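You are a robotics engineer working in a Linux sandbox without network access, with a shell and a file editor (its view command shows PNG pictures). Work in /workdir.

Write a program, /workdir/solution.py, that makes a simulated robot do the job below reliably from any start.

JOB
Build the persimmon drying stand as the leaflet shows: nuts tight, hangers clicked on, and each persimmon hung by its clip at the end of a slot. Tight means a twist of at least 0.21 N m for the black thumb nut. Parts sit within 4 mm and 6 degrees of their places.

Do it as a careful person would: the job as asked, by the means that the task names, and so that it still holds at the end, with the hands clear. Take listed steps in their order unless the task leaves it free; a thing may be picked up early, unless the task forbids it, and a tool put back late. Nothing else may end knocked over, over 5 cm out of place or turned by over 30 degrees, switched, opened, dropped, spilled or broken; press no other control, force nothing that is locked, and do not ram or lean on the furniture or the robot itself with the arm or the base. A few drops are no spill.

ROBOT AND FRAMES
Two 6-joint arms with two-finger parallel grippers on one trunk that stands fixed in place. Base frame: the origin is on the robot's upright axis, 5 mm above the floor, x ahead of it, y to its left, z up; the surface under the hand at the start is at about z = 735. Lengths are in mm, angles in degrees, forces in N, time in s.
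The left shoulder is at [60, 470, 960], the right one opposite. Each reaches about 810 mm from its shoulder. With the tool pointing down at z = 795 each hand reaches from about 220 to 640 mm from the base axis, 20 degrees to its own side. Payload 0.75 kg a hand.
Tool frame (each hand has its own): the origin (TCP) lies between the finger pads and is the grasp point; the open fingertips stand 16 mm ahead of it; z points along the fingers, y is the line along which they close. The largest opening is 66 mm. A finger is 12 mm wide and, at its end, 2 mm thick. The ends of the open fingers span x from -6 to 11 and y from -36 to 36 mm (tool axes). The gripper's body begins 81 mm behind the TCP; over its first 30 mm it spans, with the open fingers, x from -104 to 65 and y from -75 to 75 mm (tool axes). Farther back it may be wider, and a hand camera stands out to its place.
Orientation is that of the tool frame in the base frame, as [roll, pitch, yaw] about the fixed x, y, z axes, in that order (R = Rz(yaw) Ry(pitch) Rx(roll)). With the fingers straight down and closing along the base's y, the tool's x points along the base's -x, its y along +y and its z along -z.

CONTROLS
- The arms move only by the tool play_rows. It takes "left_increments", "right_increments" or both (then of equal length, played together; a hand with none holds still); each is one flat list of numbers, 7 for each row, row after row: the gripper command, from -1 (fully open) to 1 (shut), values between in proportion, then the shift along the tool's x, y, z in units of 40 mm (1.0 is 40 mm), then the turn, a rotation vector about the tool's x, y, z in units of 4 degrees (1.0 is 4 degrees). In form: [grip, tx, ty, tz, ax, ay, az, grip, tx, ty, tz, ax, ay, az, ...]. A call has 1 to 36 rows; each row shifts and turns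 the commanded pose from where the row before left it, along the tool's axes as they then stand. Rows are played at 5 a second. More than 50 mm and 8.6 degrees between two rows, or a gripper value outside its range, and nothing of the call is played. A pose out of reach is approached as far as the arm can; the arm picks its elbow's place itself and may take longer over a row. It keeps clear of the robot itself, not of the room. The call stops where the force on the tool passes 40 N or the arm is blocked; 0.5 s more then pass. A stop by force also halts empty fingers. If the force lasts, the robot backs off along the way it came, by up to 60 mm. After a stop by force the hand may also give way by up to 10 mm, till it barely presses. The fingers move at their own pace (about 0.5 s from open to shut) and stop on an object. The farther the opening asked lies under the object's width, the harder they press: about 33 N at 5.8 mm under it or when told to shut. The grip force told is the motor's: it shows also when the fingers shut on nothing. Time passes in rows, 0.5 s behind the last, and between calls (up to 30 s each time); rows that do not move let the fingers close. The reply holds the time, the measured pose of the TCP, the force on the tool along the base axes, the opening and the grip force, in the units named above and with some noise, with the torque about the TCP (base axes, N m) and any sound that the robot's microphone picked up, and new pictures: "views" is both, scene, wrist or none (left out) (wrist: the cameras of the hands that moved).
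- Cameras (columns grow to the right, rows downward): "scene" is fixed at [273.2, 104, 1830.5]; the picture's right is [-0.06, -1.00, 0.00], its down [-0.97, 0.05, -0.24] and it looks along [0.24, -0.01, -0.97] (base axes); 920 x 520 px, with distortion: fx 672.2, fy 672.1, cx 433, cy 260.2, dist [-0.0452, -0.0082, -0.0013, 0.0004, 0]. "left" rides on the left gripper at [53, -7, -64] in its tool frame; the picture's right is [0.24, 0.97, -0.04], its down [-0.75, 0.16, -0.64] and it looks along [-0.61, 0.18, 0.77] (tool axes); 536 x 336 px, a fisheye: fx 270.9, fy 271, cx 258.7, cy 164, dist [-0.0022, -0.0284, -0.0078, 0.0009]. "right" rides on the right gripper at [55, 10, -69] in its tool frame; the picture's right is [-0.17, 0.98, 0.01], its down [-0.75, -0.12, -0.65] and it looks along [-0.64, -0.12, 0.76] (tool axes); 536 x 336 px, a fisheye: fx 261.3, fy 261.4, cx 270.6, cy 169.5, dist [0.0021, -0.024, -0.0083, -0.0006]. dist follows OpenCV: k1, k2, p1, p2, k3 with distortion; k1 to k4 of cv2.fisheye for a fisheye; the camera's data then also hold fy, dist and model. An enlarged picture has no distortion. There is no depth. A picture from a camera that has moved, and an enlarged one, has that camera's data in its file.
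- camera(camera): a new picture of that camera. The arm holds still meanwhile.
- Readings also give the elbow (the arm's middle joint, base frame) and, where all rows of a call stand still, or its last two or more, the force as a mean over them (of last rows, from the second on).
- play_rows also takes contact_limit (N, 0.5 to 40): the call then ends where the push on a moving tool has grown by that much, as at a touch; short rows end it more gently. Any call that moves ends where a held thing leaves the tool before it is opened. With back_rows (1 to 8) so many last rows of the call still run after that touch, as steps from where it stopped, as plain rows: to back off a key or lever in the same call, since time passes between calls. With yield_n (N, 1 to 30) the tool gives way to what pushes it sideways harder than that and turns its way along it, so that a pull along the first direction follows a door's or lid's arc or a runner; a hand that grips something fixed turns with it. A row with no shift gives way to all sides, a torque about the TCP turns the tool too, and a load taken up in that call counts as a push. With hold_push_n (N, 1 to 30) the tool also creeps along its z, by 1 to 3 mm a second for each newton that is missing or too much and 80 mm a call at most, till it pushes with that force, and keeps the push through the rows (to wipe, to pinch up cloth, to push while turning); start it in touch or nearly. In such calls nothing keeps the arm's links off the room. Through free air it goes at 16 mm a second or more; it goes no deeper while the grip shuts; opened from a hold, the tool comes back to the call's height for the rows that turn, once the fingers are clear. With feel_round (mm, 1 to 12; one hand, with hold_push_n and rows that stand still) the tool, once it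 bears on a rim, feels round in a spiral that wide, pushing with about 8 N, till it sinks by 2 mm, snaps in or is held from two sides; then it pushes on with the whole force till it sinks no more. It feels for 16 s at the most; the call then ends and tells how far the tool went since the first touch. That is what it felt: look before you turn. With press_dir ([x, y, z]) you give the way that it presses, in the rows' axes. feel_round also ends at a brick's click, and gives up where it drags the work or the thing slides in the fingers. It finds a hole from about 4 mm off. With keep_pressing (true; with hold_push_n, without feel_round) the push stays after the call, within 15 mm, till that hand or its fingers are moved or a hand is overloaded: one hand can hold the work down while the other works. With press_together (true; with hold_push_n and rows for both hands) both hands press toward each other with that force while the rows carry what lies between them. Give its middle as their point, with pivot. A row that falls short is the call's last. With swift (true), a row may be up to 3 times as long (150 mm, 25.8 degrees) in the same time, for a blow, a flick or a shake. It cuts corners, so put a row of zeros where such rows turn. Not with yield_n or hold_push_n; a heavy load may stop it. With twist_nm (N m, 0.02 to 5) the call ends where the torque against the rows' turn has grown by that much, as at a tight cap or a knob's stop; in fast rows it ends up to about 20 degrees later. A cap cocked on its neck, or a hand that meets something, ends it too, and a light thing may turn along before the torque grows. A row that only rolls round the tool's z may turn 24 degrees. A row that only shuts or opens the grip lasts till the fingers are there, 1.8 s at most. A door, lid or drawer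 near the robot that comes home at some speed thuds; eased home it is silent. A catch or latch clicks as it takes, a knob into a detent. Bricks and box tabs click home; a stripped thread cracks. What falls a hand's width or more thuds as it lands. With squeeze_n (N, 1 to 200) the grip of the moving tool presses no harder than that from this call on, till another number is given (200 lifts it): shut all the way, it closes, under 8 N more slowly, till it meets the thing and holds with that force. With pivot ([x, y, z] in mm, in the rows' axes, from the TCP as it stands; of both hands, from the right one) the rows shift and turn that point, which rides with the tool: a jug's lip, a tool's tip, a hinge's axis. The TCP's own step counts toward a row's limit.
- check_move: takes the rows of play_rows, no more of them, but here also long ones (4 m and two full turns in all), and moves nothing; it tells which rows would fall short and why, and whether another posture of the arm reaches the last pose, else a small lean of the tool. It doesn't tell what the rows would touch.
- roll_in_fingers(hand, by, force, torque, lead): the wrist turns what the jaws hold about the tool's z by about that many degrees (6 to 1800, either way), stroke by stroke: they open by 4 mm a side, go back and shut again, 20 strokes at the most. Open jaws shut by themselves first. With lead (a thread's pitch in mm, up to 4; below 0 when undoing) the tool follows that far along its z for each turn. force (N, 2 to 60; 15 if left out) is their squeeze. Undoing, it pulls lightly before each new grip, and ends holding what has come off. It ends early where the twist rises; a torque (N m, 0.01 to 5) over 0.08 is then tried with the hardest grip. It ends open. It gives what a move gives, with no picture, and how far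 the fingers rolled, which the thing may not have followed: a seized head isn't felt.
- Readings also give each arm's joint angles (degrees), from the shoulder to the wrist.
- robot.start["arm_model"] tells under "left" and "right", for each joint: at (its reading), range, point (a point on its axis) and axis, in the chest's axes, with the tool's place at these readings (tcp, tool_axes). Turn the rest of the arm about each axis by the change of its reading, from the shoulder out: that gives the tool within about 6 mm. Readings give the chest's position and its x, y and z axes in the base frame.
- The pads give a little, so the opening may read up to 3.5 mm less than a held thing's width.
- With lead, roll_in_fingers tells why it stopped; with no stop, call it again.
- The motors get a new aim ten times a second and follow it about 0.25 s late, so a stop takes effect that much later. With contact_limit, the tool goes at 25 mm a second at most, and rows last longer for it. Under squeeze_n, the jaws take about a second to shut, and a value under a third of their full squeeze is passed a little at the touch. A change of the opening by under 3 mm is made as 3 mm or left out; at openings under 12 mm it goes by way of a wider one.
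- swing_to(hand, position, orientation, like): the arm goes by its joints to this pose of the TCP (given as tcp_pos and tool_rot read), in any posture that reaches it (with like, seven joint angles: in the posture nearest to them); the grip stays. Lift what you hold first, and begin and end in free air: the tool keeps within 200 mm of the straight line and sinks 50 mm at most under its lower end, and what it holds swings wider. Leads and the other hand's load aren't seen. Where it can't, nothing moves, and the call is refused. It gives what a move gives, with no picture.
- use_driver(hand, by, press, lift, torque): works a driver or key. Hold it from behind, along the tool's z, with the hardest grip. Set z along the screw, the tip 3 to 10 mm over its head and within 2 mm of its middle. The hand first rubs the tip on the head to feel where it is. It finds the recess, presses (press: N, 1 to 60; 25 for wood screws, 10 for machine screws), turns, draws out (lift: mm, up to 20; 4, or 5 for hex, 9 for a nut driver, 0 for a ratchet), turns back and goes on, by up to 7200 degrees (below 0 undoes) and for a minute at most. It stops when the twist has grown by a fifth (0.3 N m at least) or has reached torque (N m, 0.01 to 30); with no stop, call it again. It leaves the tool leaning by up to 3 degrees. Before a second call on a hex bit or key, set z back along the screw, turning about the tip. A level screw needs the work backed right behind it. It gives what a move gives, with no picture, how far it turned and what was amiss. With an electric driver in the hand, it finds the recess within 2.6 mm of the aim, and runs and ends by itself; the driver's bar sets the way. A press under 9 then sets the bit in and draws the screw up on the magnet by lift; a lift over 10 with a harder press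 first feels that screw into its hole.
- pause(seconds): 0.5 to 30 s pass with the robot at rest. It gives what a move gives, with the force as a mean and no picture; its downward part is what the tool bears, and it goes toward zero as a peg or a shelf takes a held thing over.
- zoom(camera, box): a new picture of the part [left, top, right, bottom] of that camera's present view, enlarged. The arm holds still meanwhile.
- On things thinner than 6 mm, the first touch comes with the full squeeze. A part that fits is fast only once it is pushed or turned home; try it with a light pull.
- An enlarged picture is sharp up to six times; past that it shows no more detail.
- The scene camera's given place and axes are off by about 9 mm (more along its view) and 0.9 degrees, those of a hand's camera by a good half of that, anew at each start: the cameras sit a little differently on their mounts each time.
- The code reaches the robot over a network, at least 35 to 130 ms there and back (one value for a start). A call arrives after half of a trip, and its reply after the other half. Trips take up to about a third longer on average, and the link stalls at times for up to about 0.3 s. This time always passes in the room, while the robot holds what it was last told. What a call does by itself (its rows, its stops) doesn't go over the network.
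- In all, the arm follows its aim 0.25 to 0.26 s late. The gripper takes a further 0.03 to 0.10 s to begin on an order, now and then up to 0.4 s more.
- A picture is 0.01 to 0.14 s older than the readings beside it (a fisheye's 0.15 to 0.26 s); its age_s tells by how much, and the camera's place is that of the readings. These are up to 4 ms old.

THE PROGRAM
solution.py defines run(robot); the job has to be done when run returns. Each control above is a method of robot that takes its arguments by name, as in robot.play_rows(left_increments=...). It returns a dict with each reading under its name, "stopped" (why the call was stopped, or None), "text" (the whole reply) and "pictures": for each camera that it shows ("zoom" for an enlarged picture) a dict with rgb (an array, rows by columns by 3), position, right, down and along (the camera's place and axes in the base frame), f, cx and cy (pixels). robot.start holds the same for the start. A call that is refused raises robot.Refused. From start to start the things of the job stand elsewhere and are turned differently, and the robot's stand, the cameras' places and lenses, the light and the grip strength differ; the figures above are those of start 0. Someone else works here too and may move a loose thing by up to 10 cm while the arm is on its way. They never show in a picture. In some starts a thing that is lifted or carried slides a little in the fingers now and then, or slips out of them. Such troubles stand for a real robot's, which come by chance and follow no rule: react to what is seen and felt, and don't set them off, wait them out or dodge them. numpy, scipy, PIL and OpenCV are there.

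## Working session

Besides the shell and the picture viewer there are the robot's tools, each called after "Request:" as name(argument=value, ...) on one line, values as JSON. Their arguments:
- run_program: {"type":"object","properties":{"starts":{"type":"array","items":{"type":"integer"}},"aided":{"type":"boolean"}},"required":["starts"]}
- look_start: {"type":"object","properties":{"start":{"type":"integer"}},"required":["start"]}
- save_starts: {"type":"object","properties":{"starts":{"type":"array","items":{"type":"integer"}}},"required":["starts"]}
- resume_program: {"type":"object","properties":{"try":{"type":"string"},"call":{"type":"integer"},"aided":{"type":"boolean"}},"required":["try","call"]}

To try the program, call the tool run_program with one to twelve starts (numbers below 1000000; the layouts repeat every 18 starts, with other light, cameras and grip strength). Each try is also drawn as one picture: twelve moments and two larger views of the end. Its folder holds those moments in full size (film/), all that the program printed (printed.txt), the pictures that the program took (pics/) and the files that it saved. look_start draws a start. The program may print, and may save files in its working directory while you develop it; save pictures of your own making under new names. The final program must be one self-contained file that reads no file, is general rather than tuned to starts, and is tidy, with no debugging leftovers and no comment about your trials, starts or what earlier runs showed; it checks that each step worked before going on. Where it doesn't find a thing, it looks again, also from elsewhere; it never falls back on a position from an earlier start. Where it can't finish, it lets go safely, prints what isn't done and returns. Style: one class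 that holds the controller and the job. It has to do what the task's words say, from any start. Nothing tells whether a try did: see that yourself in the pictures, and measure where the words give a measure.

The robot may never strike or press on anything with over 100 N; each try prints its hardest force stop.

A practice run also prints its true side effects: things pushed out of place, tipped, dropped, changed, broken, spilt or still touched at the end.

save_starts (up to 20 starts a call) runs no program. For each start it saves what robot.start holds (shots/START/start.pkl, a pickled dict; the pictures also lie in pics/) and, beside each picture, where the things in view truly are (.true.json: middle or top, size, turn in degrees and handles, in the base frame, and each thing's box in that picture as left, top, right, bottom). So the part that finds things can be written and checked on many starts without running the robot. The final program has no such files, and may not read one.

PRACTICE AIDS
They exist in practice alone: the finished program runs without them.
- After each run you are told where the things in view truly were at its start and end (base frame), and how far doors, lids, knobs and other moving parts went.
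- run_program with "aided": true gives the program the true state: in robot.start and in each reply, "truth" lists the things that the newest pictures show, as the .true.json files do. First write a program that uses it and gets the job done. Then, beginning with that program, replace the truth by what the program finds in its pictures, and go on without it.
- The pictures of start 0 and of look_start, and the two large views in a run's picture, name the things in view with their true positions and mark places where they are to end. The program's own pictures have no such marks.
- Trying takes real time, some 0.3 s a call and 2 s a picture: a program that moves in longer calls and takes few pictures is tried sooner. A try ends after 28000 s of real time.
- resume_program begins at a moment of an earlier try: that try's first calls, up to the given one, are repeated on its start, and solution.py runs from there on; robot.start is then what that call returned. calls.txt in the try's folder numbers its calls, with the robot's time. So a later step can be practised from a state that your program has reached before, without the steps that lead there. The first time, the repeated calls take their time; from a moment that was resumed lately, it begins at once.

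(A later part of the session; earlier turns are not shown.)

```bash
cd /workdir && cat src/10_geo.py src/20_shapes.py
```

```text
"""Builds the persimmon drying stand: posts, beam, thumb nuts, hangers and persimmons.

One Kalman filter holds the places of all parts and cameras and the errors of the joint readings. It is fed by
fitting the parts' edges to the pictures. Lengths are in mm, angles in degrees, forces in N.
"""
from contextlib import suppress
from functools import lru_cache
from itertools import product

import cv2
import numpy as np
from scipy.spatial import ConvexHull, KDTree
from scipy.spatial.transform import Rotation

RAD = np.pi / 180
X, Y, UP = np.eye(3)


# ---------------------------------------------------------------------------------------------------- poses

def unit(v):
    v = np.asarray(v, float)
    return v / np.maximum(np.linalg.norm(v, axis=-1, keepdims=True), 1e-12)


def turn(vector):
    """Rotation matrix of a rotation vector."""
    return cv2.Rodrigues(RAD * np.asarray(vector, float))[0]


def turn_of(matrix):
    """Rotation vector of a rotation or a pose."""
    return Rotation.from_matrix(matrix[:3, :3]).as_rotvec(degrees=True)


def pose(position=(0, 0, 0), rotation=None):
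    out = np.eye(4)
    out[:3, 3] = position
    if rotation is not None:
        out[:3, :3] = rotation
    return out


def flat_pose(x, y, z, yaw=0.0):
    return pose((x, y, z), turn(yaw * UP))


def inverse(T):
    return pose(-T[:3, :3].T @ T[:3, 3], T[:3, :3].T)


def carry(T, points):
    return np.asarray(points, float) @ T[:3, :3].T + T[:3, 3]


def shifted(T, shift):
    return pose(shift) @ T


def heading_of(v):
    return np.degrees(np.arctan2(v[1], v[0]))


def yaw_of(T):
    return heading_of(T[:, 0])


def tilt_of(T):
    return np.degrees(np.arccos(np.clip(T[2, 2], -1, 1)))


def wrap(angle, period=360.0):
    return (angle + period / 2) % period - period / 2


def gap(A, B):
    """Distance and angle between two poses."""
    cosine = ((A[:3, :3] * B[:3, :3]).sum() - 1) / 2
    return np.linalg.norm(A[:3, 3] - B[:3, 3]), np.degrees(np.arccos(np.clip(cosine, -1, 1)))


def blend(A, B, t):
    return pose(A[:3, 3] + t * (B[:3, 3] - A[:3, 3]), A[:3, :3] @ turn(t * turn_of(A[:3, :3].T @ B[:3, :3])))


def tool_axes(heading, lean=0.0, bank=0.0):
    """Fingers down and closing across the heading, their tips leaning out along it and banked to its left."""
    return turn(heading * UP) @ turn(bank * X) @ turn((180 - lean) * Y)


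def ramp(value, low, high):
    return np.minimum(np.maximum((value - low) / (high - low), 0), 1)


# ----------------------------------------------------------------------------------------------------- arms

SIDE = {'left': 1, 'right': -1}
OTHER = {'left': 'right', 'right': 'left'}
SHOULDER = {hand: np.array([60.0, 470.0 * side, 960.0]) for hand, side in SIDE.items()}
LINKS = np.array([[0, 0, 0], [59.7, 0, 300], [300, 0, 0], [0, 0, 0], [199.8, 0, 0], [0, 0, 0]])
AXES = np.array([UP, Y, Y, X, Y, X])
ZERO = np.array([0, 0, 90.0, 0, 0, 0])
FLANGE = turn(90 * Y)
LIMITS = np.array([[-150, -60, 24, -95, 7, -168], [150, 68.7, 150, 95, 120, 168]])
STOPS = np.array([[-170, -100, 8, -170, 5, -174], [170, 69.4, 170, 170, 125, 174]])
# How far the command runs ahead of a joint that turns backward or forward against its friction.
SLACK = np.array([[-0.12, -2.7, -0.7, -0.1, -0.2, -0.1], [0.12, -0.25, -0.1, 0.1, 0.2, 0.1]])
STIR = np.array([0.03, 0.15, 0.08, 0.1, 0.1, 0.15])  # the least turn that is worth asking of each joint
REVERSAL = np.array([0.8, 0.9, 0.7, 0.8, 0.8, 0.8])  # the share of the slack that a small step back takes up
STIFFNESS = np.array([2.9, 4.6, 4.0, 1.5, 2.0, 0.5])  # N m per degree


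def chain(hand, q):
    """Tool pose, and each joint's point and axis, at these joint angles."""
    R, p, points, axes = np.eye(3), SHOULDER[hand], [], []
    for angle, axis, link in zip(q - ZERO, AXES, LINKS):
        points.append(p)
        axes.append(R @ axis)
        R = R @ turn(axis * angle)
        p = p + R @ link
    return pose(p, R @ FLANGE), np.array(points), np.array(axes)


def forward(hand, q):
    return chain(hand, q)[0]


def backward(hand, T):
    """Joint angles for tool poses, elbow up and wrist bent down; the arm is stretched toward a pose out of reach."""
    w = T[..., :3, 3] - LINKS[4, 0] * T[..., :3, 2] - SHOULDER[hand]
    upper, fore, d = np.linalg.norm(LINKS[1]), LINKS[2, 0], np.linalg.norm(w, axis=-1)
    crook = np.arctan2(LINKS[1, 0], LINKS[1, 2])
    q1 = np.arctan2(w[..., 1], w[..., 0])
    q2 = np.arccos(w[..., 2] / d) - np.arccos(np.minimum((upper**2 + d * d - fore**2) / (2 * upper * d), 1)) - crook
    q3 = np.arccos(np.clip((d * d - upper**2 - fore**2) / (2 * upper * fore), -1, 1)) + crook
    along = np.stack([np.cos(q1) * np.sin(q2 + q3), np.sin(q1) * np.sin(q2 + q3), np.cos(q2 + q3)], -1)
    across = np.stack([-np.sin(q1), np.cos(q1), 0 * q1], -1)
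    W = np.stack([along, across, np.cross(along, across)], -2) @ T[..., :3, :3] @ FLANGE.T
    return np.degrees(np.stack([q1, q2, q3, np.arctan2(W[..., 1, 0], -W[..., 2, 0]),
                                np.arccos(np.clip(W[..., 0, 0], -1, 1)), np.arctan2(W[..., 0, 1], W[..., 0, 2])], -1))


def levelled(hand, q, up):
    """A posture near by, with the wrist in the same place, in which this direction of the tool points up."""
    T = forward(hand, q)
    axis = np.cross(up, T[2, :3])
    R = turn(np.degrees(np.arctan2(np.linalg.norm(axis), up @ T[2, :3])) * unit(axis))
    return np.clip(backward(hand, T @ pose(LINKS[4, 0] * (R[:, 2] - UP), R)), *STOPS)


def strain(q):
    """How awkward postures are; endless beyond the joints' limits."""
    room = np.minimum(q - LIMITS[0], LIMITS[1] - q)
    return np.where(room > 0, np.exp(-np.abs(room) / [10, 6, 18, 15, 17, 8]), np.inf).sum(-1)


def jacobian(hand, q, point):
    """Shift of a point that rides with the tool, and the tool's turn, for a degree of each joint."""
    _, points, axes = chain(hand, q)
    return np.vstack([RAD * np.cross(axes, point - points).T, axes.T])


def burden(hand, q):
    """The shoulder's sag and friction grow with the arm's reach."""
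    return np.array([1, np.linalg.norm((carry(forward(hand, q), -100 * UP) - SHOULDER[hand])[:2]) / 500, 1, 1, 1, 1])


def give(hand, q, force):
    """How far the command has to lie beyond the joints for the tool to press with a force."""
    return jacobian(hand, q, forward(hand, q)[:3, 3])[:3].T @ force / (1000 * RAD * STIFFNESS)


def read_pose(reply, hand):
    rotation = Rotation.from_euler('xyz', reply[hand + '_tool_rot'], degrees=True)
    return pose(reply[hand + '_tcp_pos'], rotation.as_matrix())


# --------------------------------------------------------------------------------------------------- shapes

AIR, PALE, BROWN, ORANGE, GREEN, BLACK, HOLE, WHITE, STEEL, FINGER, HIDDEN = range(11)


def solid(corners, material):
    """A convex body: its corners, face planes, and edges with the normals of their two faces."""
    corners = np.asarray(corners, float)
    hull = ConvexHull(corners)
    planes, edges, normals = hull.equations, [], []
    for i, neighbours in enumerate(hull.neighbors):
        for k, j in enumerate(neighbours):
            if i < j and planes[i, :3] @ planes[j, :3] < 0.9995:
                edges.append(np.delete(hull.simplices[i], k))
                normals.append(planes[[i, j], :3])
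    middle = (corners.min(0) + corners.max(0)) / 2
    return dict(corners=corners, triangles=corners[hull.simplices], planes=np.unique(planes.round(5), axis=0),
                edges=np.array(edges), normals=np.array(normals), material=material, middle=middle,
                radius=np.linalg.norm(corners - middle, axis=1).max())


def box(length, width, low, high, material, x=0.0, y=0.0):
    return solid(list(product((x - length / 2, x + length / 2), (y - width / 2, y + width / 2), (low, high))), material)


def lathe(rings, sides, material, x=0.0):
    """A body through regular polygons, given as (height, radius)."""
    angles = (np.arange(sides) + 0.5) * 2 * np.pi / sides
    return solid([(x + r * np.cos(a), r * np.sin(a), z) for z, r in rings for a in angles], material)


def skin(solids, spacing):
    """Points all over some bodies."""
    points = []
    for a, b, c in np.concatenate([s['triangles'] for s in solids]):
        n = int(max(np.linalg.norm([b - a, c - a, c - b], axis=1)) / spacing) + 1
        points += [a + (i * (b - a) + j * (c - a)) / n for i in range(n + 1) for j in range(n + 1 - i)]
    points = np.array(points)
    thinned = points[np.unique(np.round(points / spacing), axis=0, return_index=True)[1]]
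    return np.concatenate([thinned] + [s['corners'] for s in solids])


# The kit at its nominal size; the filter finds the common scale.
SPAN, PITCH = 135.0, 72.0
SOLE_TOP, THROAT, TENON, POST_TOP, STUD = 26.0, 24.9, 21.3, 104.0, 31.2
BEAM_TOP, NOTCH_FLOOR, NOTCH = 22.0, 17.0, 30.0
PLATE_LOW, PLATE_TOP, SLOT_END, HANGER_END = 15.1, 19.1, 46.5, 72.4
STEM, HEAD_LOW, HEAD_TOP = 2.5, 66.0, 76.0
LANDS = [-155] + [k * PITCH + s * NOTCH / 2 for k in (-1, 0, 1) for s in (-1, 1)] + [155]
PRONG = [(SLOT_END, 3.1, PLATE_TOP), (62.5, 3.1, PLATE_TOP), (HANGER_END, 7.1, PLATE_LOW + 1),
         (HANGER_END, 14, PLATE_LOW + 1), (62.5, 14, PLATE_TOP), (SLOT_END, 14, PLATE_TOP)]
LEG = [(17.9, 0), (17.9, PLATE_LOW), (14.4, PLATE_LOW), (14.4, 3), (16.5, 0)]
STUD_TOP = POST_TOP + STUD
SHAPES = {
    'sole': [box(330, 160, 0, THROAT, BROWN), box(247.2, 22.8, THROAT, SOLE_TOP, BROWN)]
    + [box(330, 68.6, THROAT, SOLE_TOP, BROWN, 0, s * 45.7) for s in (-1, 1)]
    + [box(18.6, 22.8, THROAT, SOLE_TOP, BROWN, s * 155.7) for s in (-1, 1)]
    + [box(20.7, 20.7, THROAT - 1, THROAT + 0.001, HOLE, s * SPAN) for s in (-1, 1)],
    'block': [box(120, 70, 0, 26, BROWN)],
    'post': [box(26, 26, 0, POST_TOP, PALE), lathe([(-TENON, 11.6), (1.8 - TENON, 14.1), (0, 14.1)], 4, PALE),
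             lathe([(POST_TOP, 3.7), (STUD_TOP - 3, 3.9), (STUD_TOP, 1.8)], 16, STEEL)],
    'beam': [box(310, 28, 0, NOTCH_FLOOR, PALE)]
    + [box(b - a, 28, NOTCH_FLOOR, BEAM_TOP, PALE, (a + b) / 2) for a, b in zip(LANDS[::2], LANDS[1::2])]
    + [lathe([(BEAM_TOP - 1, 4.6), (BEAM_TOP + 0.001, 4.6)], 16, HOLE, s * SPAN) for s in (-1, 1)],
    'nut': [lathe([(4, 15.05), (16, 15.05)], 10, BLACK), lathe([(15, 4.4), (16.001, 4.4)], 16, HOLE),
            lathe([(0, 9), (4, 9)], 16, STEEL)],
    'hanger': [box(2 * SLOT_END, 28, PLATE_LOW, PLATE_TOP, GREEN), box(26.2, 16.2, PLATE_TOP, 32.2, GREEN)]
    + [solid([(s * x, y, z) for x, z in LEG for y in (-14, 14)], GREEN) for s in (-1, 1)]
    + [solid([(s * x, t * y, z) for x, y, top in PRONG for z in (PLATE_LOW, top)], GREEN)
       for s, t in product((-1, 1), repeat=2)],
    'persimmon': [lathe([(0, 11.6), (6.3, 22.8), (17.6, 27.3), (31, 27.5), (43.8, 23.1), (49.5, 10)], 28, ORANGE),
                  lathe([(45, 21), (48, 21), (51, 4)], 8, HIDDEN),
                  lathe([(50, STEM), (HEAD_LOW, STEM)], 12, WHITE),
                  lathe([(HEAD_LOW, 7.42), (HEAD_TOP - 1, 7.42), (HEAD_TOP + 0.3, 6.2)], 20, WHITE)],
}

TIP = 16.0
# Cross-sections of a finger in the tool's frame: z, and the ranges of x and of y outward from half the opening.
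SECTIONS = [(TIP, (-1.5, 8.5), (-0.1, 1.5)), (-18, (-14.3, 15), (3.4, 16.7)), (-33, (-21, 35), (5, 25)),
            (-46, (-21, 35), (6, 26)), (-85, (-18, 22), (8, 28))]
FINGERS = {s: [solid([(x, s * y, z) for z, xs, ys in sections for x in xs for y in ys], material)
               for sections, material in ((SECTIONS[:2], FINGER), (SECTIONS[1:], HIDDEN))] for s in (-1, 1)}
PALM = [box(64, 150, -115, -81, HIDDEN), box(70, 80, -215, -115, HIDDEN), box(72, 50, -150, -81, HIDDEN, -70)]
BRACKET = [box(38, 52, -100, -60, HIDDEN, 50)]
PLINTH = ([box(376, 1400, 600, 841, HIDDEN)], np.eye(4))
BACKDROP = ([box(400, 1400, 600, 1050, HIDDEN, 980)], np.eye(4))  # where the leaflet stands
LIMB = [box(1, 1, 0, 1, HIDDEN)]
FINGER_SKIN = {s: skin(finger, 6) for s, finger in FINGERS.items()}
PALM_SKIN = skin(PALM + BRACKET, 14)
HAND_CORNERS = np.concatenate([s['corners'] for s in PALM + BRACKET + FINGERS[1][:1]])
SKINS = {kind: skin(solids, 8) for kind, solids in SHAPES.items()}


def hull_of(opening):
    """Points all over a hand."""
    return np.concatenate([PALM_SKIN, *(points + s * opening / 2 * Y for s, points in FINGER_SKIN.items())])


def distance(bodies, points, far=60.0):
    """How near the points come to (solids, placement) pairs; below zero if one is inside."""
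    least = far
    for solids, T in bodies:
        inner, scale = carry(np.linalg.inv(T), points), np.linalg.norm(T[:3, 0])
        for s in solids:
            near = inner[((inner - s['middle'])**2).sum(1) < (s['radius'] + max(least, 0))**2]
            if len(near):
                least = min(least, scale * (near @ s['planes'][:, :3].T + s['planes'][:, 3]).max(1).min())
    return least


def cast(bodies, rays):
    """First hit of each ray from the origin on (solids, placement) pairs: range, normal and material."""
    reach, normal, material = np.full(len(rays), 1e6), np.zeros((len(rays), 3)), np.zeros(len(rays), int)
    for solids, T in bodies:
        back = np.linalg.inv(T)
        eye, ways = back[:3, 3], rays @ back[:3, :3].T
        square = (ways * ways).sum(1)
        for s in solids:
            to = s['middle'] - eye
            near = np.flatnonzero(to @ to - (ways @ to)**2 / square < s['radius']**2)
            if not len(near):
                continue
            slope = ways[near] @ s['planes'][:, :3].T
            slope[np.abs(slope) < 1e-9] = 1e-9
            t = -(s['planes'][:, :3] @ eye + s['planes'][:, 3]) / slope
            enter = np.where(slope < 0, t, -1e9)
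            face, first = enter.argmax(1), enter.max(1)
            hit = (first < np.where(slope > 0, t, 1e9).min(1)) & (first > 0) & (first < reach[near])
            reach[near[hit]], material[near[hit]] = first[hit], s['material']
            normal[near[hit]] = unit(s['planes'][face[hit], :3] @ T[:3, :3].T)
    return reach, normal, material
```

```bash
cd /workdir && cat src/30_vision.py
```

```text
# ------------------------------------------------------------------------------------------------- pictures

def camera_pose(picture):
    u, _, vt = np.linalg.svd(np.column_stack([picture['right'], picture['down'], picture['along']]))
    return pose(picture['position'], u @ vt)


def project(lens, points):
    """Pixels of points that are given in the camera's frame."""
    x, y, z = np.moveaxis(np.asarray(points, float), -1, 0)
    if lens.get('model') == 'fisheye':
        r = np.maximum(np.hypot(x, y), 1e-9)
        t = np.minimum(np.arctan2(r, z), 1.45)
        k = t * np.polyval([*lens['dist'][::-1], 1], t * t) / r
    else:
        k = 1 / np.maximum(z, 1.0)
        if lens.get('model') == 'radial':
            r2 = np.minimum((x * x + y * y) * k * k, 1.5)
            k = k * (1 + lens['dist'][0] * r2 + lens['dist'][1] * r2 * r2)
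    return np.stack([lens['cx'] + lens['f'] * k * x, lens['cy'] + lens.get('fy', lens['f']) * k * y], -1)


def in_view(lens, points, border=3):
    pixels, size = project(lens, points), np.array(lens['rgb'].shape[1::-1])
    return (points[..., 2] > 15) & (pixels > border).all(-1) & (pixels < size - 1 - border).all(-1)


def colours_at(picture, pixels, blur):
    """The picture's colours at an array of rows of pixels, blurred over about that many pixels."""
    level = 2**int(np.clip(np.round(np.log2(blur)), 0, 3))
    blurred, stride = picture.setdefault('blurred', {}), max(level // 2, 1)
    if level not in blurred:
        blurred[level] = cv2.GaussianBlur(picture['rgb'], (0, 0), 0.7 * level)[::stride, ::stride].copy()
    where = (pixels / stride).astype(np.float32)
    return cv2.remap(blurred[level], where, None, cv2.INTER_LINEAR, borderMode=cv2.BORDER_REPLICATE).astype(np.float32)


def likeness(picture, colours, material):
    """How much colours look like a material."""
    r, g, b = np.moveaxis(colours, -1, 0)
    total, top = r + g + b + 12, np.maximum(np.maximum(r, g), b)
    light = top / picture['light']
    if material in (PALE, BROWN, ORANGE):
        return ramp((r - b) / total + 0.05 * (material == PALE), 0.04, 0.11) * ramp((r - g) / total, -0.055, -0.015)
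    if material == GREEN:
        return ramp((g - r) / total, 0.06, 0.14) * ramp((g - b) / total, 0.05, 0.13)
    if material == BLACK:
        glossy = ramp(np.abs(r - g) / total, 0.05, 0.03) * ramp(np.abs(b - g) / total, 0.05, 0.03) * ramp(light, 1.1, 0.9)
        return np.maximum(ramp(light, 0.62, 0.38) * ramp(np.abs(g - r) / total, 0.3, 0.15), 0.8 * glossy)
    if material in (HOLE, FINGER):
        return ramp(light, 1.1, 0.5)
    if material == WHITE:
        return ramp(np.minimum(np.minimum(r, g), b) / (top + 1), 0.55, 0.75) * ramp(light, 0.2, 0.6)
    return np.ones_like(r)


def fitness(picture, before, after, sides):
    """How well the colours on the two sides of edges (a row for each edge) go with the materials expected there."""
    out = np.ones(before.shape[:-1])
    for pair in np.unique(sides, axis=0):
        rows = (sides == pair).all(1)
        for colours, own, opposite in ((before[rows], *pair), (after[rows], *pair[::-1])):
            if own != AIR:
                out[rows] *= 0.1 + 0.9 * likeness(picture, colours, own)
            elif opposite not in (STEEL, WHITE):
                out[rows] *= 1 - 0.55 * likeness(picture, colours, opposite)
    return out


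def contrast(before, after):
    step = ((after - before)**2).sum(-1) / ((before + after).sum(-1) * 2 / 3 + 16)
    return step / (step + 0.36)


def outline(picture, solids, T, scenery=None, spacing=3.0, most=300):
    """Marks on a body's visible edges: the point, its pixel, the way across the edge and the materials on both sides."""
    eye, ends = np.linalg.inv(T)[:3, 3], []
    for s in solids:
        pairs = s['corners'][s['edges']]
        front = np.einsum('efk,ek->ef', s['normals'], eye - pairs[:, 0]) > 0
        sharp = (s['normals'][:, 0] * s['normals'][:, 1]).sum(1) < 0.6
        ends.append(pairs[(front[:, 0] != front[:, 1]) | (front.all(1) & sharp)])
    ends = np.concatenate(ends)
    seen = project(picture, carry(T, ends))
    count = np.clip(np.linalg.norm(seen[:, 1] - seen[:, 0], axis=1) / spacing, 1, 150).astype(int)
    edge = np.repeat(np.arange(len(ends)), count)
    way = ends[edge, 1] - ends[edge, 0]
    points = ends[edge, 0] + np.concatenate([(np.arange(n) + 0.5) / n for n in count])[:, None] * way
    keep = some_of(np.flatnonzero(in_view(picture, carry(T, points))), 3 * most)
    there, ahead = carry(T, points[keep]), carry(T, points[keep] + 0.1 * unit(way[keep]))
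    pixels = project(picture, there)
    across = unit(project(picture, ahead) - pixels)[:, ::-1] * [1, -1]
    beside = np.concatenate([pixels - 0.1 * across, pixels + 0.1 * across]) - [picture['cx'], picture['cy']]
    hits = cast(scenery or [(solids, T)], unit(np.column_stack([beside, np.full(len(beside), picture['f'])])))
    reach, normal, material = (a.reshape(2, len(there), *a.shape[1:]) for a in hits)
    if solids[0]['material'] == FINGER:
        material[material < FINGER] = AIR
    elif solids[0]['material'] != BLACK:
        material[(material == HIDDEN) & (reach > reach.min(0) + 3)] = AIR
    visible = (np.abs(reach.min(0) - np.linalg.norm(there, axis=1)) < 1) & (material != HIDDEN).all(0)
    visible &= ~((material == FINGER).any(0) & (material == BLACK).any(0))
    differs = (material[0] != material[1]) | (np.abs(reach[0] - reach[1]) > 2) | ((normal[0] * normal[1]).sum(1) < 0.8)
    keep = some_of(np.flatnonzero(visible & differs), most)
    return dict(points=there[keep], pixels=pixels[keep], across=across[keep], sides=material[:, keep].T)


def some_of(items, most):
    return items[np.linspace(0, len(items) - 1, min(most, len(items))).astype(int)]


def edges_near(picture, marks, span):
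    """For each mark the five likeliest edges within a span of pixels across it: their offsets and strengths."""
    coarse = max(1.0, span / 14)
    offsets = coarse * np.arange(-span / coarse - 3.5, span / coarse + 3.6, 0.5)
    at = marks['pixels'][:, None] + offsets[:, None] * marks['across'][:, None]
    along = coarse * marks['across'][:, None, ::-1] * [1, -1]
    line = sum(colours_at(picture, at + k * along, coarse) for k in (-1.2, 0, 1.2)) / 3
    step = np.linalg.norm(line[:, 8:-4] - line[:, 4:-8], axis=2)
    left, middle, right = step[:, :-2], step[:, 1:-1], step[:, 2:]
    peak = (middle >= left) & (middle > right)
    where = offsets[7:-7] + peak * coarse * 0.25 * (left - right) / np.minimum(left - 2 * middle + right, -1e-6)
    strength = peak * contrast(line[:, 5:-9], line[:, 9:-5])
    strength *= fitness(picture, line[:, 2:-12], line[:, 12:-2], marks['sides'])
    best = np.argsort(-strength, axis=1)[:, :5]
    return np.take_along_axis(where, best, 1), np.take_along_axis(strength, best, 1)


def match_edges(slopes, where, strength, weight, wide, narrow, starts):
    """Finds the state, with a unit normal prior, that moves the marks onto edges.

    The tolerance of each mark shrinks from wide to narrow. Gives the best state that any of the starts leads to,
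    its information matrix and how well each mark is met.
    """
    states, trust = starts, weight * np.minimum(1, 2 * strength.max(1))
    for t in np.linspace(0, 1.2, 11):
        sigma = wide * (narrow / wide)**min(t, 1)
        share = strength * np.exp(-0.5 * ((where - (states @ slopes.T)[..., None]) / sigma[:, None])**2)
        total = share.sum(2)
        pull = slopes.T * (trust * total / (total + 0.15) / sigma**2)[:, None]
        information = pull @ slopes + np.eye(slopes.shape[1])
        states = np.linalg.solve(information, pull @ ((share * where).sum(2) / (total + 1e-9))[..., None])[..., 0]
    met = (strength * np.exp(-0.5 * ((where - (states @ slopes.T)[..., None]) / (1.7 * narrow[:, None]))**2)).max(2)
    best = np.argmax(met @ weight / weight.sum() - 0.004 * (states**2).sum(1))
    return states[best], information[best], met[best]
```

```bash
cd /workdir && cat src/40_state.py src/50_seeing.py
```

```text
# -------------------------------------------------------------------------------------------------- the job

COUNT = {'sole': 1, 'beam': 1, 'persimmon': 6, 'post': 2, 'block': 1, 'hanger': 3, 'nut': 2}
# The turn about its upright axis after which a part looks the same.
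PERIOD = {'sole': 180, 'beam': 180, 'persimmon': 15, 'post': 90, 'block': 180, 'hanger': 180, 'nut': 36}
# How far a part that has fallen may have rolled about its x axis.
ROLLS = {'beam': (90, 180), 'persimmon': (30, 68, 90, 115), 'post': (90,), 'hanger': (90, 114, 180), 'nut': (90, 180)}
# The rolls at which a part stays as it is set down.
RESTS = {'beam': (0, 90, 180), 'persimmon': (0, 90), 'post': (90,), 'hanger': (0, 114, 180), 'nut': (0, 90, 180)}
STEPS = [('survey',), ('sole',), ('post', -1), ('post', 1), ('beam',),
         ('nut', -1), ('twist', -1), ('nut', 1), ('twist', 1), ('hanger', -1), ('hanger', 0), ('hanger', 1),
         *(('persimmon', notch, end) for end in (1, -1) for notch in (-1, 0, 1)), ('inspection',)]
PATIENCE = 10  # how often one step may fail
TABLE_HEIGHT = 738.0
WORK_AREA = np.array([[195.0, -570.0], [830.0, 570.0]])
FENCE = np.array([(x, y, 0) for x in range(205, 706, 10) for y in range(-600, 601, 10) if x in (205, 705) or abs(y) == 600])
SCENE_DOUBT = [10, 10, 12, 0.9, 0.9, 0.9]
ON_TABLE = np.array([1, 1, 0.02, 0.01, 0.01, 1])
IN_HAND = np.array([0.7, 0.2, 0.7, 0.5, 1.2, 0.5])
SLIP = np.array([4, 0.3, 4, 1.5, 10, 1.5])
JOLT = np.array([7, 7, 0.1, 0.05, 0.05, 4])
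HOME = np.array([350.0, 0.0])
DRAG = 9.0  # the pull of each hand with which the sole slides
BEAM_SLIDE = 0.11  # the share of the sole's way by which the beam that rides on it stays behind
MAKESHIFT, LAST_RESORT = 5.0, 25.0  # the costs of grips that only serve to bring a part nearer
# Where parts may be pinched: the point, the line along which the fingers close, the width, and a cost.
GRIPS = {
    'post': [((0, 0, z), axis, 26, cost) for z, cost in ((55, 0), (72, 0.2), (88, 0.5)) for axis in (X, Y)],
    'beam': [((0, 0, 11), Y, 28, 0)],
    'nut': [((0, 0, z), turn(a * UP) @ X, 28.5, cost) for z, cost in ((8.5, 0), (11.5, 1), (6, MAKESHIFT)) for a in range(0, 180, 36)],
    'hanger': [((0, 0, 26.5), X, 26, 0), ((0, 0, 26.5), Y, 16, 0), ((0, 0, 7), X, 36, MAKESHIFT)]
    + [((0, y, 28.5), X, 26, MAKESHIFT) for y in (-5, 0, 5)] + [((x, 0, 15), Y, 28, MAKESHIFT) for x in (-52, -32, 32, 52)],
    'persimmon': [((0, 0, z), turn(a * UP) @ X, width, cost) for a in range(0, 180, 15)
                  for z, width, cost in ((73, 15, 0), (25, 54, LAST_RESORT))],
}
# The points of each part that have to meet what bears it.
KEYS = {'post': [(0, 0, -TENON)], 'beam': [(-SPAN, 0, 0), (SPAN, 0, 0)], 'nut': [(0, 0, 0)],
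        'hanger': [(0, -14, 0), (0, 14, 0)], 'persimmon': [(0, 0, HEAD_LOW - 6)]}
PAD = np.array([3.0, 0.0, 12.0])  # the point of the tool with which the fingers pinch
FINGERTIP = np.array([3.0, 0.0, TIP])
CLIP_SQUEEZE, FRUIT_SQUEEZE = 7.0, 4.0
STROKE, LEAD = 324.0, 1.3  # the wrist's turn from grip to grip, and a nut's way for each full turn
TIGHT = 0.37  # N m as read, with the wrist's friction and a margin in it
GAPE = 16.0  # how much wider than a part the fingers open
BACK_OFF = pose(-50 * UP)
LIFT = 38 * UP
# Views from above all things for the left hand, mirrored for the right: x, y, height, heading, lean, bank.
SURVEY = [(400, 170, 240, -35, 25, 0), (430, 340, 250, -10, 0, 0), (350, 330, 250, 0, 35, 0),
          (370, 20, 230, 0, 15, -28), (400, 200, 240, 55, 0, 0), (440, 260, 230, -30, -25, 0),
          (520, 250, 240, -85, 10, 20), (500, 330, 240, -150, -5, 0)]


def kind_of(name):
    return name.split()[0]


def twins(kind):
    """The turns after which a part looks the same."""
    return np.array([flat_pose(0, 0, 0, yaw) for yaw in range(0, 360, PERIOD[kind])])


@lru_cache
def grips(kind, scale, down):
    """Ways to hold a part for which this direction is down: poses of the tool in its frame, widths and costs."""
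    out = []
    for (point, axis, width, cost), sign, lean in product(GRIPS[kind], (-1, 1), range(-70, 71, 5)):
        across = sign * axis
        if abs(across @ down) < 0.35:
            along = turn(lean * across) @ unit(down - (across @ down) * across)
            R = np.column_stack([np.cross(across, along), across, along])
            tool = pose(scale * np.array(point) - R @ (PAD * UP if kind == 'nut' else PAD), R)
            if distance([(SHAPES[kind], pose(rotation=scale * np.eye(3)))], carry(tool, hull_of(scale * width + 4)), 1) > 0:
                out.append((tool, scale * width, cost + (lean / 55)**2))
    if not out:
        raise RuntimeError(f'the {kind} cannot be gripped as it lies')
    return [np.array(column) for column in zip(*out)]


class StandBuilder:
    """Controller and job. A step that does not work out raises RuntimeError, and is tried again from a fresh look."""

    def __init__(self, robot):
        self.robot, self.reply = robot, robot.start
        self.lenses = robot.start['pictures']
        self.random = np.random.default_rng(0)
        self.joints = {hand: backward(hand, read_pose(robot.start, hand)) for hand in SIDE}
        self.aim = dict(self.joints)
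        self.slack = {hand: SLACK.copy() for hand in SIDE}
        self.sense = {hand: np.zeros(6, int) for hand in SIDE}  # 1 for the joints that last turned forward
        self.jaws = {hand: -1.0 for hand in SIDE}
        self.bias = {hand: np.zeros(6) for hand in SIDE}
        self.last_view = {hand: forward(hand, self.joints[hand]) for hand in SIDE}
        self.scale = 1.0
        self.way_out = {hand: 60 * UP for hand in SIDE}
        self.fitted = {}  # the steps that are done, each with its part
        self.last_seen = {}
        self.fumbles = 0  # how often things have gone wrong since the last grasp
        self.clicked = False
        self.parts = [kind if n == 1 else f'{kind} {i + 1}' for kind, n in COUNT.items() for i in range(n)]
        frames = ['table', 'scene camera', *self.parts]
        frames += [hand + piece for hand in SIDE for piece in ('', ' shoulder', ' camera', ' joints')]
        self.slot = {name: slice(6 * i + 1, 6 * i + 7) for i, name in enumerate(frames)}
        self.covariance = 1e-6 * np.eye(6 * len(frames) + 1)
        self.corrections = np.zeros(len(self.covariance))
        self.parent, self.local = {}, {}
        self.put('table', None, flat_pose(0, 0, TABLE_HEIGHT))
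        self.put('scene camera', None, camera_pose(self.lenses['scene']))
        for hand in SIDE:
            self.put(hand + ' shoulder', None, pose(SHOULDER[hand]))
            self.put(hand + ' camera', hand, inverse(read_pose(robot.start, hand)) @ camera_pose(self.lenses[hand]))
        self.doubt_everything()

    # ---- what is known: a tree of frames, each with six entries in the filter's state; entry 0 is the kit's scale

    def put(self, name, parent, local, spread=0.0):
        """Sets a frame anew, at a pose in its parent."""
        self.parent[name], self.local[name] = parent, local
        self.covariance[self.slot[name]] = self.covariance[:, self.slot[name]] = 0
        self.doubt(name, np.maximum(spread, 1e-3))

    def doubt(self, name, spread):
        """A frame may have shifted and turned by about that much, in its parent's axes; a held part turns at the pads."""
        T = self.local.get(name, np.eye(4))
        effect = np.kron(np.eye(2), T[:3, :3].T)
        if name in self.parts and self.parent[name] in SIDE:
            effect[:3, 3:] = RAD * np.cross(carry(inverse(T), PAD), T[:3, :3]).T
        self.covariance[self.slot[name], self.slot[name]] += effect @ np.diag(np.ones(6) * spread)**2 @ effect.T

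    def doubt_everything(self):
        """Keeps all estimates, but trusts them no more than at the outset; the parts may be off all together."""
        self.covariance = 1e-6 * np.eye(len(self.covariance))
        self.covariance[0, 0] = 0.05**2
        self.doubt('table', [0, 0, 8, 0.05, 0.05, 0])
        self.doubt('scene camera', SCENE_DOUBT)
        for hand in SIDE:
            self.put(hand, hand + ' shoulder', np.eye(4))
            self.doubt(hand + ' shoulder', [5, 4, 3, 0.5, 0.5, 0])
            self.doubt(hand + ' joints', [0.9, 0.6, 0.8, 2.5, 2.5, 3])
            self.doubt(hand + ' camera', [5, 5, 5, 0.5, 0.5, 0.5])
        together = np.zeros((len(self.covariance), 2))
        for name in self.known():
            self.doubt(name, 9 * ON_TABLE + (kind_of(name) == 'post'))
            together[self.slot[name]][:3] = 30 * self.local[name][:2, :3].T
        self.covariance += together @ together.T

    def forget(self, name):
        self.last_seen[name] = self.where(name)
        del self.parent[name]

    def known(self, kind=None):
        return [name for name in self.parts if self.root(name) in self.parent and kind in (None, kind_of(name))]

    def root(self, name):
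        """The part that lies on the table or in a hand and bears this one."""
        return self.root(self.parent[name]) if self.parent.get(name) in self.parts else name

    def remember(self):
        return dict(self.parent), dict(self.local), dict(self.bias), self.scale, self.corrections, self.covariance.copy()

    def recall(self, memory):
        self.parent, self.local, self.bias = (dict(table) for table in memory[:3])
        self.scale, self.corrections, self.covariance = memory[3], memory[4], memory[5].copy()

    def correct(self, change):
        self.scale += change[0]
        self.corrections = self.corrections + change
        for name in self.local:
            step = change[self.slot[name]]
            self.local[name] = self.local[name] @ pose(step[:3], turn(step[3:]))
        for hand in SIDE:
            self.bias[hand] = self.bias[hand] + change[self.slot[hand + ' joints']]

    def drift(self, joints):
        """What the joints' biases don't explain of a hand's place changes as the hand moves."""
        for hand in SIDE:
            now = forward(hand, joints[hand])
            shift, angle = gap(now, self.last_view[hand])
            kept = np.exp(-shift / 200 - angle / 60)
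            self.last_view[hand], self.local[hand] = now, blend(np.eye(4), self.local[hand], kept)
            self.covariance[self.slot[hand]] *= kept
            self.covariance[:, self.slot[hand]] *= kept
            self.doubt(hand, np.sqrt(1 - kept**2) * np.repeat([0.6, 0.15], 3) + np.repeat([0.06, 0.04], 3))

    def where(self, name, joints=None):
        if name in SIDE:
            return self.mounting(name) @ forward(name, (joints or self.joints)[name] + self.bias[name]) @ self.local[name]
        if name not in self.parent:
            raise RuntimeError(f'the {name} has not been found')
        return self.where(self.parent[name], joints) @ self.local[name] if self.parent[name] else self.local[name]

    def mounting(self, hand):
        return self.local[hand + ' shoulder'] @ pose(-SHOULDER[hand])

    def angles(self, hand, T):
        """The joint readings at which a hand truly has this pose."""
        return backward(hand, inverse(self.mounting(hand)) @ T @ inverse(self.local[hand])) - self.bias[hand]

    def twists(self, name, joints):
        """How a frame moves for each entry of the state: shift at the base's origin, and turn in radians."""
        out = self.twists(self.parent[name], joints) if self.parent[name] else np.zeros((6, len(self.covariance)))
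        if name in SIDE:
            _, points, axes = chain(name, joints[name] + self.bias[name])
            out[:, self.slot[name + ' joints']] = RAD * np.vstack([np.cross(points, axes).T, axes.T])
        T = self.where(name, joints)
        R = T[:3, :3]
        out[:, self.slot[name]] = np.block([[R, RAD * np.cross(T[:3, 3], R.T).T], [0 * R, RAD * R]])
        return out

    def sized(self, T):
        return pose(T[:3, 3], self.scale * T[:3, :3])

    def point(self, name, nominal):
        """Where points of a part's nominal shape are."""
        return carry(self.sized(self.where(name)), nominal)

    def bodies(self, names, moment=None):
        """The solids of parts and hands with their placements, now or at the moment of a picture."""
        out = []
        for name in names:
            T = self.where(name, moment and moment['joints'])
            if name in SIDE:
                opening = moment['openings'][name] if moment else self.opening(name)
                out += [(FINGERS[s], T @ pose(s * opening / 2 * Y)) for s in FINGERS]
            else:
                out.append((SHAPES[kind_of(name)], self.sized(T)))
        return out

    def scenery(self, picture):
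        """All that may hide something in a picture, in its camera's frame."""
        joints, bodies = picture['joints'], [*self.bodies([*self.known(), *SIDE], picture), PLINTH]
        for hand in SIDE:
            bodies.append((PALM if picture['camera'] == hand + ' camera' else PALM + BRACKET, self.where(hand, joints)))
            points = carry(self.mounting(hand), chain(hand, joints[hand] + self.bias[hand])[1])
            for a, b in zip(points[1:3], points[2:4]):
                across = 85 * unit(np.cross(b - a, UP))
                bodies.append((LIMB, pose(a, np.column_stack([across, np.cross(unit(b - a), across), b - a]))))
        view = self.view(picture)
        return [(solids, view @ T) for solids, T in bodies]

    # ---- seeing

    def snap(self, camera, points, margin=10.0):
        """An enlarged picture of these points, in a list that is empty if they are out of view."""
        lens = self.lenses[camera]
        size = np.array(lens['rgb'].shape[1::-1])
        points = carry(inverse(self.where(camera + ' camera')), np.atleast_2d(points))
        points = points[in_view(lens, points) & (unit(points)[:, 2] > 0.7)]
        if not len(points):
            return []
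        pixels = project(lens, points)
        border = np.clip(margin * lens['f'] / np.linalg.norm(points, axis=1, keepdims=True), 12, 45)
        low, high = (pixels - border).min(0), (pixels + border).max(0)
        grow = np.maximum(size[1] / 5 - (high - low), 0) / 2
        corners = [int(v) for v in (*np.maximum(low - grow, 0), *np.minimum(high + grow, size - 1))]
        picture = dict(self.robot.zoom(camera=camera, box=corners)['pictures']['zoom'])
        picture.update(camera=camera + ' camera', joints=dict(self.joints),
                       openings={hand: self.opening(hand) for hand in SIDE},
                       light=max(np.percentile(picture['rgb'][::4, ::4].max(-1), 80), 90))
        self.drift(self.joints)
        return [picture]

    def measure(self, names, picture, root, within, shrink):
        """Yields the marks of each body: how the whitened state moves them, the edges near them and their weights."""
        joints, scenery = picture['joints'], self.scenery(picture)
        camera, sway = self.where(picture['camera'], joints), self.twists(picture['camera'], joints)
        for name in names:
            for solids, T in self.bodies([name], picture):
                marks = outline(picture, solids, inverse(camera) @ T, scenery, most=100 + 200 // len(names))
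< truncated lines 269-283 >
...=strength, weight=np.full(count, min(0.3, 25 / count)),
                           wide=np.maximum(span / 3, noise), narrow=np.maximum(span / 12 * (shrink > 0), noise),
                           border=marks['sides'][:, 0] != marks['sides'][:, 1])

    def fit(self, names, pictures, within=80.0, least=0.5, head_start=0.0):
        """Fits the edges of parts or fingers to pictures, and updates the filter if they fit. Gives how well, or 0."""
        memory = self.remember()
        root = np.linalg.cholesky(self.covariance + 1e-10 * np.eye(len(self.covariance)))
        moved = head_start / np.diag(root)
        for shrink in (1, 0.35, 0.12, 0) if within > 5 else (1, 0.4, 0):
            found = [m for picture in pictures for m in self.measure(names, picture, root, within, shrink)]
            if not found:
                self.recall(memory)
                return 0
            m = {key: np.concatenate([one[key] for one in found]) for key in found[0]}
            effect = m['slopes'] * (np.sqrt(m['weight']) / m['narrow'])[:, None]
            sizes, axes = np.linalg.eigh(effect.T @ effect)
            axes = axes[:, sizes >= min(0.003, sizes[-1])]
            starts = self.random.normal(size=(30 if shrink == 1 and within > 5 else 1, axes.shape[1]))
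            starts[0] = moved @ axes
            state, information, met = match_edges(m['slopes'] @ axes, m['where'] + (m['slopes'] @ moved)[:, None],
                                                  m['strength'], m['weight'], m['wide'], m['narrow'], starts)
            self.correct(root @ (axes @ state - moved))
            moved = axes @ state
        weight = m['weight'] * np.where(m['border'], 1, 0.2)
        quality = met @ weight / (weight.sum() + 0.5)
        if quality < least or moved @ moved > 30 + len(state):
            self.recall(memory)
            return 0
        gained = root @ axes
        self.covariance -= gained @ (np.eye(len(state)) - np.linalg.inv(information)) @ gained.T
        self.covariance = (self.covariance + self.covariance.T) / 2
        return quality

    def follow(self, name, pictures):
        """Fits a part that most likely is where it was, but may have slid. Gives how well, or 0."""
        memory, root = self.remember(), self.root(name)
        still = self.fit([name], pictures, least=0.45)
        if still > 0.86:
            return still
        kept = self.remember()
        self.recall(memory)
        self.doubt(root, SLIP if self.parent[root] in SIDE else JOLT)
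        moved = self.fit([name], pictures, least=max(still + 0.06, 0.6))
        if not moved:
            self.recall(kept)
        return moved or still

    def view(self, picture):
        """From the base frame to that of a picture's camera."""
        return inverse(self.where(picture['camera'], picture['joints']))

    def in_sight(self, name, picture):
        """Whether most of a part would show in a picture."""
        T = self.view(picture) @ self.sized(self.where(name))
        points = carry(T, some_of(SKINS[kind_of(name)], 80))
        own, first = (cast(bodies, unit(points))[0] for bodies in ([(SHAPES[kind_of(name)], T)], self.scenery(picture)))
        return np.mean(in_view(picture, points) & (first > np.minimum(own, np.linalg.norm(points, axis=1)) - 3)) > 0.6

    def coloured(self, kind, pictures, points):
        """Which points have a kind's colour in the pictures, and for each picture which of the points it shows."""
        views = [(picture, carry(self.view(picture), points)) for picture in pictures]
        shown = np.array([in_view(*view) for view in views])
        like = np.array([likeness(picture, colours_at(picture, project(picture, there)[None], 2)[0], SHAPES[kind][0]['material'])
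                         for picture, there in views])
        likely = (shown * like).sum(0) > 0.25 * shown.sum(0)
        for row, (picture, there) in zip(shown, views):
            row &= likely
            row[row] = cast(self.scenery(picture), unit(there[row]))[0] > np.linalg.norm(there[row], axis=1)
        return (shown * like).sum(0) > 0.6 * shown.sum(0), shown

    def candidates(self, kind, pictures, area, attitudes):
        """Poses within an area of the table at which a kind's outline shows in the pictures, the likeliest first."""
        solids, extent = SHAPES[kind], np.ptp(SKINS[kind], axis=0)
        views, found = [self.view(picture) for picture in pictures], []
        for attitude in attitudes:
            reach = max(3.0, 0.04 * (np.abs(attitude[:2, :3]) @ extent).max())
            base = self.sized(self.where('table') @ attitude)
            grid = np.array(list(product(*(np.arange(a, b, 1.7 * reach) for a, b in area.T), [0.0])))
            core = carry(base, solids[0]['middle'])
            if attitude is not attitudes[0] and carry(attitude, self.scale * SKINS[kind])[:, 2].min() > 10:
                on_sole = np.abs(carry(inverse(self.where('sole')), grid + core)) < self.scale * SKINS['sole'].max(0)
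                grid = grid[on_sole[:, :2].all(1)]
            if not len(grid):
                continue
            coloured, shown = self.coloured(kind, pictures, grid + core)
            grid, shown = grid[coloured], shown[:, coloured]
            tiles, period = np.floor(grid / (20 * reach)), PERIOD[kind] if tilt_of(attitude) < 1 else 360
            for tile in np.unique(tiles, axis=0):
                spots, shows = grid[(tiles == tile).all(1)], shown[:, (tiles == tile).all(1)]
                middle = spots.mean(0)
                worth = [row.mean()**2 * picture['f'] / np.linalg.norm(carry(view, middle + core))
                         for row, picture, view in zip(shows, pictures, views)]
                for yaw in range(0, period, 9 if extent.max() > 100 else 18):
                    turned = flat_pose(0, 0, 0, yaw) @ base
                    score, count = np.zeros(len(spots)), 20
                    for i in np.argsort(worth)[-min(4, np.count_nonzero(worth)):]:
                        picture, view = pictures[i], views[i]
                        marks = outline(picture, solids, view @ shifted(turned, middle), most=70)
                        border = (marks['sides'] == AIR).any(1)
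                        if border.sum() < 8:
                            continue
                        there = marks['points'][border, None] + (spots - middle) @ view[:3, :3].T
                        step = reach * picture['f'] / there[..., 2].mean()
                        pixels, across = project(picture, there), step * marks['across'][border, None]
                        before, after = (colours_at(picture, pixels + s * across, step / 2) for s in (-1, 1))
                        seen = in_view(picture, there) & shows[i]
                        score += (seen * contrast(before, after)**3 * fitness(picture, before, after, marks['sides'][border])).sum(0)
                        count += seen.sum(0)
                    score /= count
                    found += [(score[i], flat_pose(*spots[i], yaw) @ attitude) for i in np.argsort(-score)[:8]]
        found.sort(key=lambda item: -item[0])
        chosen = []
        for score, T in found:
            if score > 0.25 and len(chosen) < 30 * len(attitudes) and all(
                    gap(T, other)[0] > 12 or abs(tilt_of(T) - tilt_of(other)) > 1 for other in chosen):
                chosen.append(T)
        return [T for T in chosen if self.is_vacant(kind, self.where('table') @ T)]

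    def resting(self, kind, roll, height=0.0):
        """The pose of a part that lies at a height over the origin, rolled about its x axis."""
        R = turn(roll * X)
        middle, low = R @ SHAPES[kind][0]['middle'], (SKINS[kind] @ R[2]).min()
        return pose(self.scale * np.array([*-middle[:2], height - low]), R)

    def search(self, names, pictures, area=WORK_AREA, guesses=(), fallen=False):
        """Looks in the pictures for parts of one kind, laid out or fallen on the table or the sole. Tells if all were found."""
        kind, names, rated = kind_of(names[0]), list(names), []
        attitudes, length = [flat_pose(0, 0, self.scale * SOLE_TOP * (kind == 'post'))], np.ptp(SKINS[kind][:, 0])
        spreads = [(ON_TABLE * max(4.0, 0.03 * length), 0)]
        if fallen and kind in ROLLS:
            heights = (0, SOLE_TOP)[:1 + len(self.known('sole'))]
            attitudes += [self.resting(kind, *how) for how in product((0, *ROLLS[kind]), heights)][1:]
            spreads.append((np.array([5, 5, 6, 9, 9, 6]), 0.05))

        def rate(starts):
            for start, (spread, handicap) in product(starts, spreads):
                memory = self.remember()
                self.put(names[0], 'table', start, spread)
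                if quality := self.fit(names[:1], pictures, least=0.5 + handicap):
                    found = self.local[names[0]]
                    rated.append((quality - handicap - 0.06 * (kind == 'beam' and tilt_of(found) > 45), found, spread))
                self.recall(memory)
            rated.sort(key=lambda item: -item[0])

        rate([inverse(self.where('table')) @ T for T in guesses if self.is_vacant(kind, T)])
        rate(self.candidates(kind, pictures, area, attitudes)[:3 + 2 * len(names) + len(attitudes)])
        if fallen and rated:
            spot = flat_pose(*carry(self.sized(rated[0][1]), SHAPES[kind][0]['middle'])[:2], 0, yaw_of(rated[0][1]))
            rate([spot @ pose(slide * length * X) @ upright for slide in (-0.08, 0, 0.08) for upright in attitudes[:2]])
        for _, T, spread in rated:
            place = self.where('table') @ T
            borne = self.room(self.obstacles(), carry(self.sized(place), SKINS[kind])) < 7
            if names and borne and self.is_vacant(kind, place):
                self.put(names[0], 'table', T, spread)
                if self.fit(names[:1], pictures):
                    names.pop(0)
                else:
                    del self.parent[names[0]]
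        return not names

    def is_vacant(self, kind, T):
        core = SHAPES[kind][0]['middle']
        return distance(self.bodies(self.known()), carry(self.sized(T), core + 0.6 * (SKINS[kind] - core))) > 0

    def overview(self):
        """Pictures of the whole work area by the scene camera."""
        xs, ys = np.linspace(*WORK_AREA[:, 0], 3), np.linspace(*WORK_AREA[:, 1], 4)
        areas = [WORK_AREA] + [np.array([xs[i:i + 2], ys[j:j + 2]]).T for i, j in product(range(2), range(3))]
        return [picture for area in areas
                for picture in self.snap('scene', list(product(*np.linspace(*area, 9).T, [TABLE_HEIGHT])), 50)]

    def survey(self):
        """Finds all parts, and calibrates cameras and arms on them."""
        for hand in SIDE:
            self.anchor(hand)
            self.swing(hand, [self.parking(hand)])
        overview, pictures = self.overview(), []
        self.put('scene camera', None, self.local['scene camera'], [1, 1, 1, 0.1, 0.1, 0.1])
        self.put('table', None, self.local['table'])
        self.search_missing(overview)
        self.doubt_everything()
        for hand, side in SIDE.items():
            for i, (x, y, height, heading, lean, bank) in enumerate(SURVEY):
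                view = pose((x, side * y, TABLE_HEIGHT + height), tool_axes(side * heading, lean, side * bank))
                self.swing(hand, [backward(hand, view)])
                if i < 2:
                    pictures += self.snap(hand, carry(self.where(hand), [(0, -33, 8), (0, 33, 8)]), 20)
                    self.fit([hand], pictures[-1:])
                pictures += self.snap(hand, list(product(*np.linspace(*WORK_AREA, 20).T, [TABLE_HEIGHT])))
                self.fit(self.known(), pictures[-1:])
            self.swing(hand, [self.parking(hand)])
        self.fit(self.known(), overview[:1], least=0.3)
        self.sort_out(overview + pictures)
        self.fitted['survey',] = None
        self.refresh()

    def search_missing(self, pictures):
        for kind in COUNT:
            missing = [name for name in self.parts if kind_of(name) == kind and name not in self.parent]
            seats = [self.seat(block, x, 0, SOLE_TOP) for block in self.known('block') for x in (-32, 32) if kind == 'post']
            if missing:
                self.search(missing, pictures, guesses=seats)

    def sort_out(self, pictures):
        """Fits everything afresh to all pictures at once, and replaces the finds that they don't bear out."""
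        self.doubt_everything()
        head_start = self.corrections.copy()
        for name in [*self.parts, *SIDE]:
            head_start[self.slot[name]] = 0
        self.fit([*self.known(), *SIDE], pictures, within=5, head_start=head_start)
        self.covariance *= 4
        for name in self.known():
            memory = self.remember()
            confirmed = self.fit([name], pictures, within=3)
            self.recall(memory)
            if not confirmed:
                self.forget(name)
        self.search_missing(pictures)

    def refresh(self):
        """Sees whether all loose things still are where they were, and finds again those that are not."""
        hands = [hand for hand in SIDE if not self.load(hand)]
        for hand in hands:
            self.park(hand)
        pictures = self.overview()
        for name in self.parts:
            loose = name in self.known() and self.parent[name] not in SIDE and (name == 'sole' or name not in self.fitted.values())
            if loose and self.in_sight(name, pictures[0]) and not self.follow(name, pictures):
                self.forget(name)
            if name not in self.parent:
                self.find(name, pictures, hands)

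    def find(self, name, overview, hands):
        """Looks for a lost part from close by, first under where it was last, and then all over the table."""
        last = self.last_seen.get(name, flat_pose(*HOME, TABLE_HEIGHT))
        guesses = [shifted(last, -fall * UP) for fall in range(0, 60, 12) if last[2, 3] - fall > TABLE_HEIGHT + 10]
        sweep = sorted(product((290, 480, 650), range(-440, 441, 220)), key=lambda xy: np.linalg.norm(xy - last[:2, 3]))
        for spot in np.array([last[:2, 3], *sweep]) + self.random.uniform(-25, 25, 2):
            area, pictures = np.clip([spot - 125, spot + 125], *WORK_AREA), []
            points = np.array(list(product(*np.linspace(*area, 5).T, [TABLE_HEIGHT + 30])))
            for hand in sorted(hands, key=lambda hand: -SIDE[hand] * spot[1]):
                if self.watch(hand, points, 60.0, self.random.uniform(15, 45)):
                    pictures += self.snap(hand, np.vstack([points, carry(last, SKINS[kind_of(name)])]), 40)
            pictures += [picture for picture in overview if in_view(picture, carry(self.view(picture), points)).mean() > 0.3]
            if self.search([name], pictures, area, guesses, fallen=True):
                self.face(name, yaw_of(last))
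                return
            guesses = []
```

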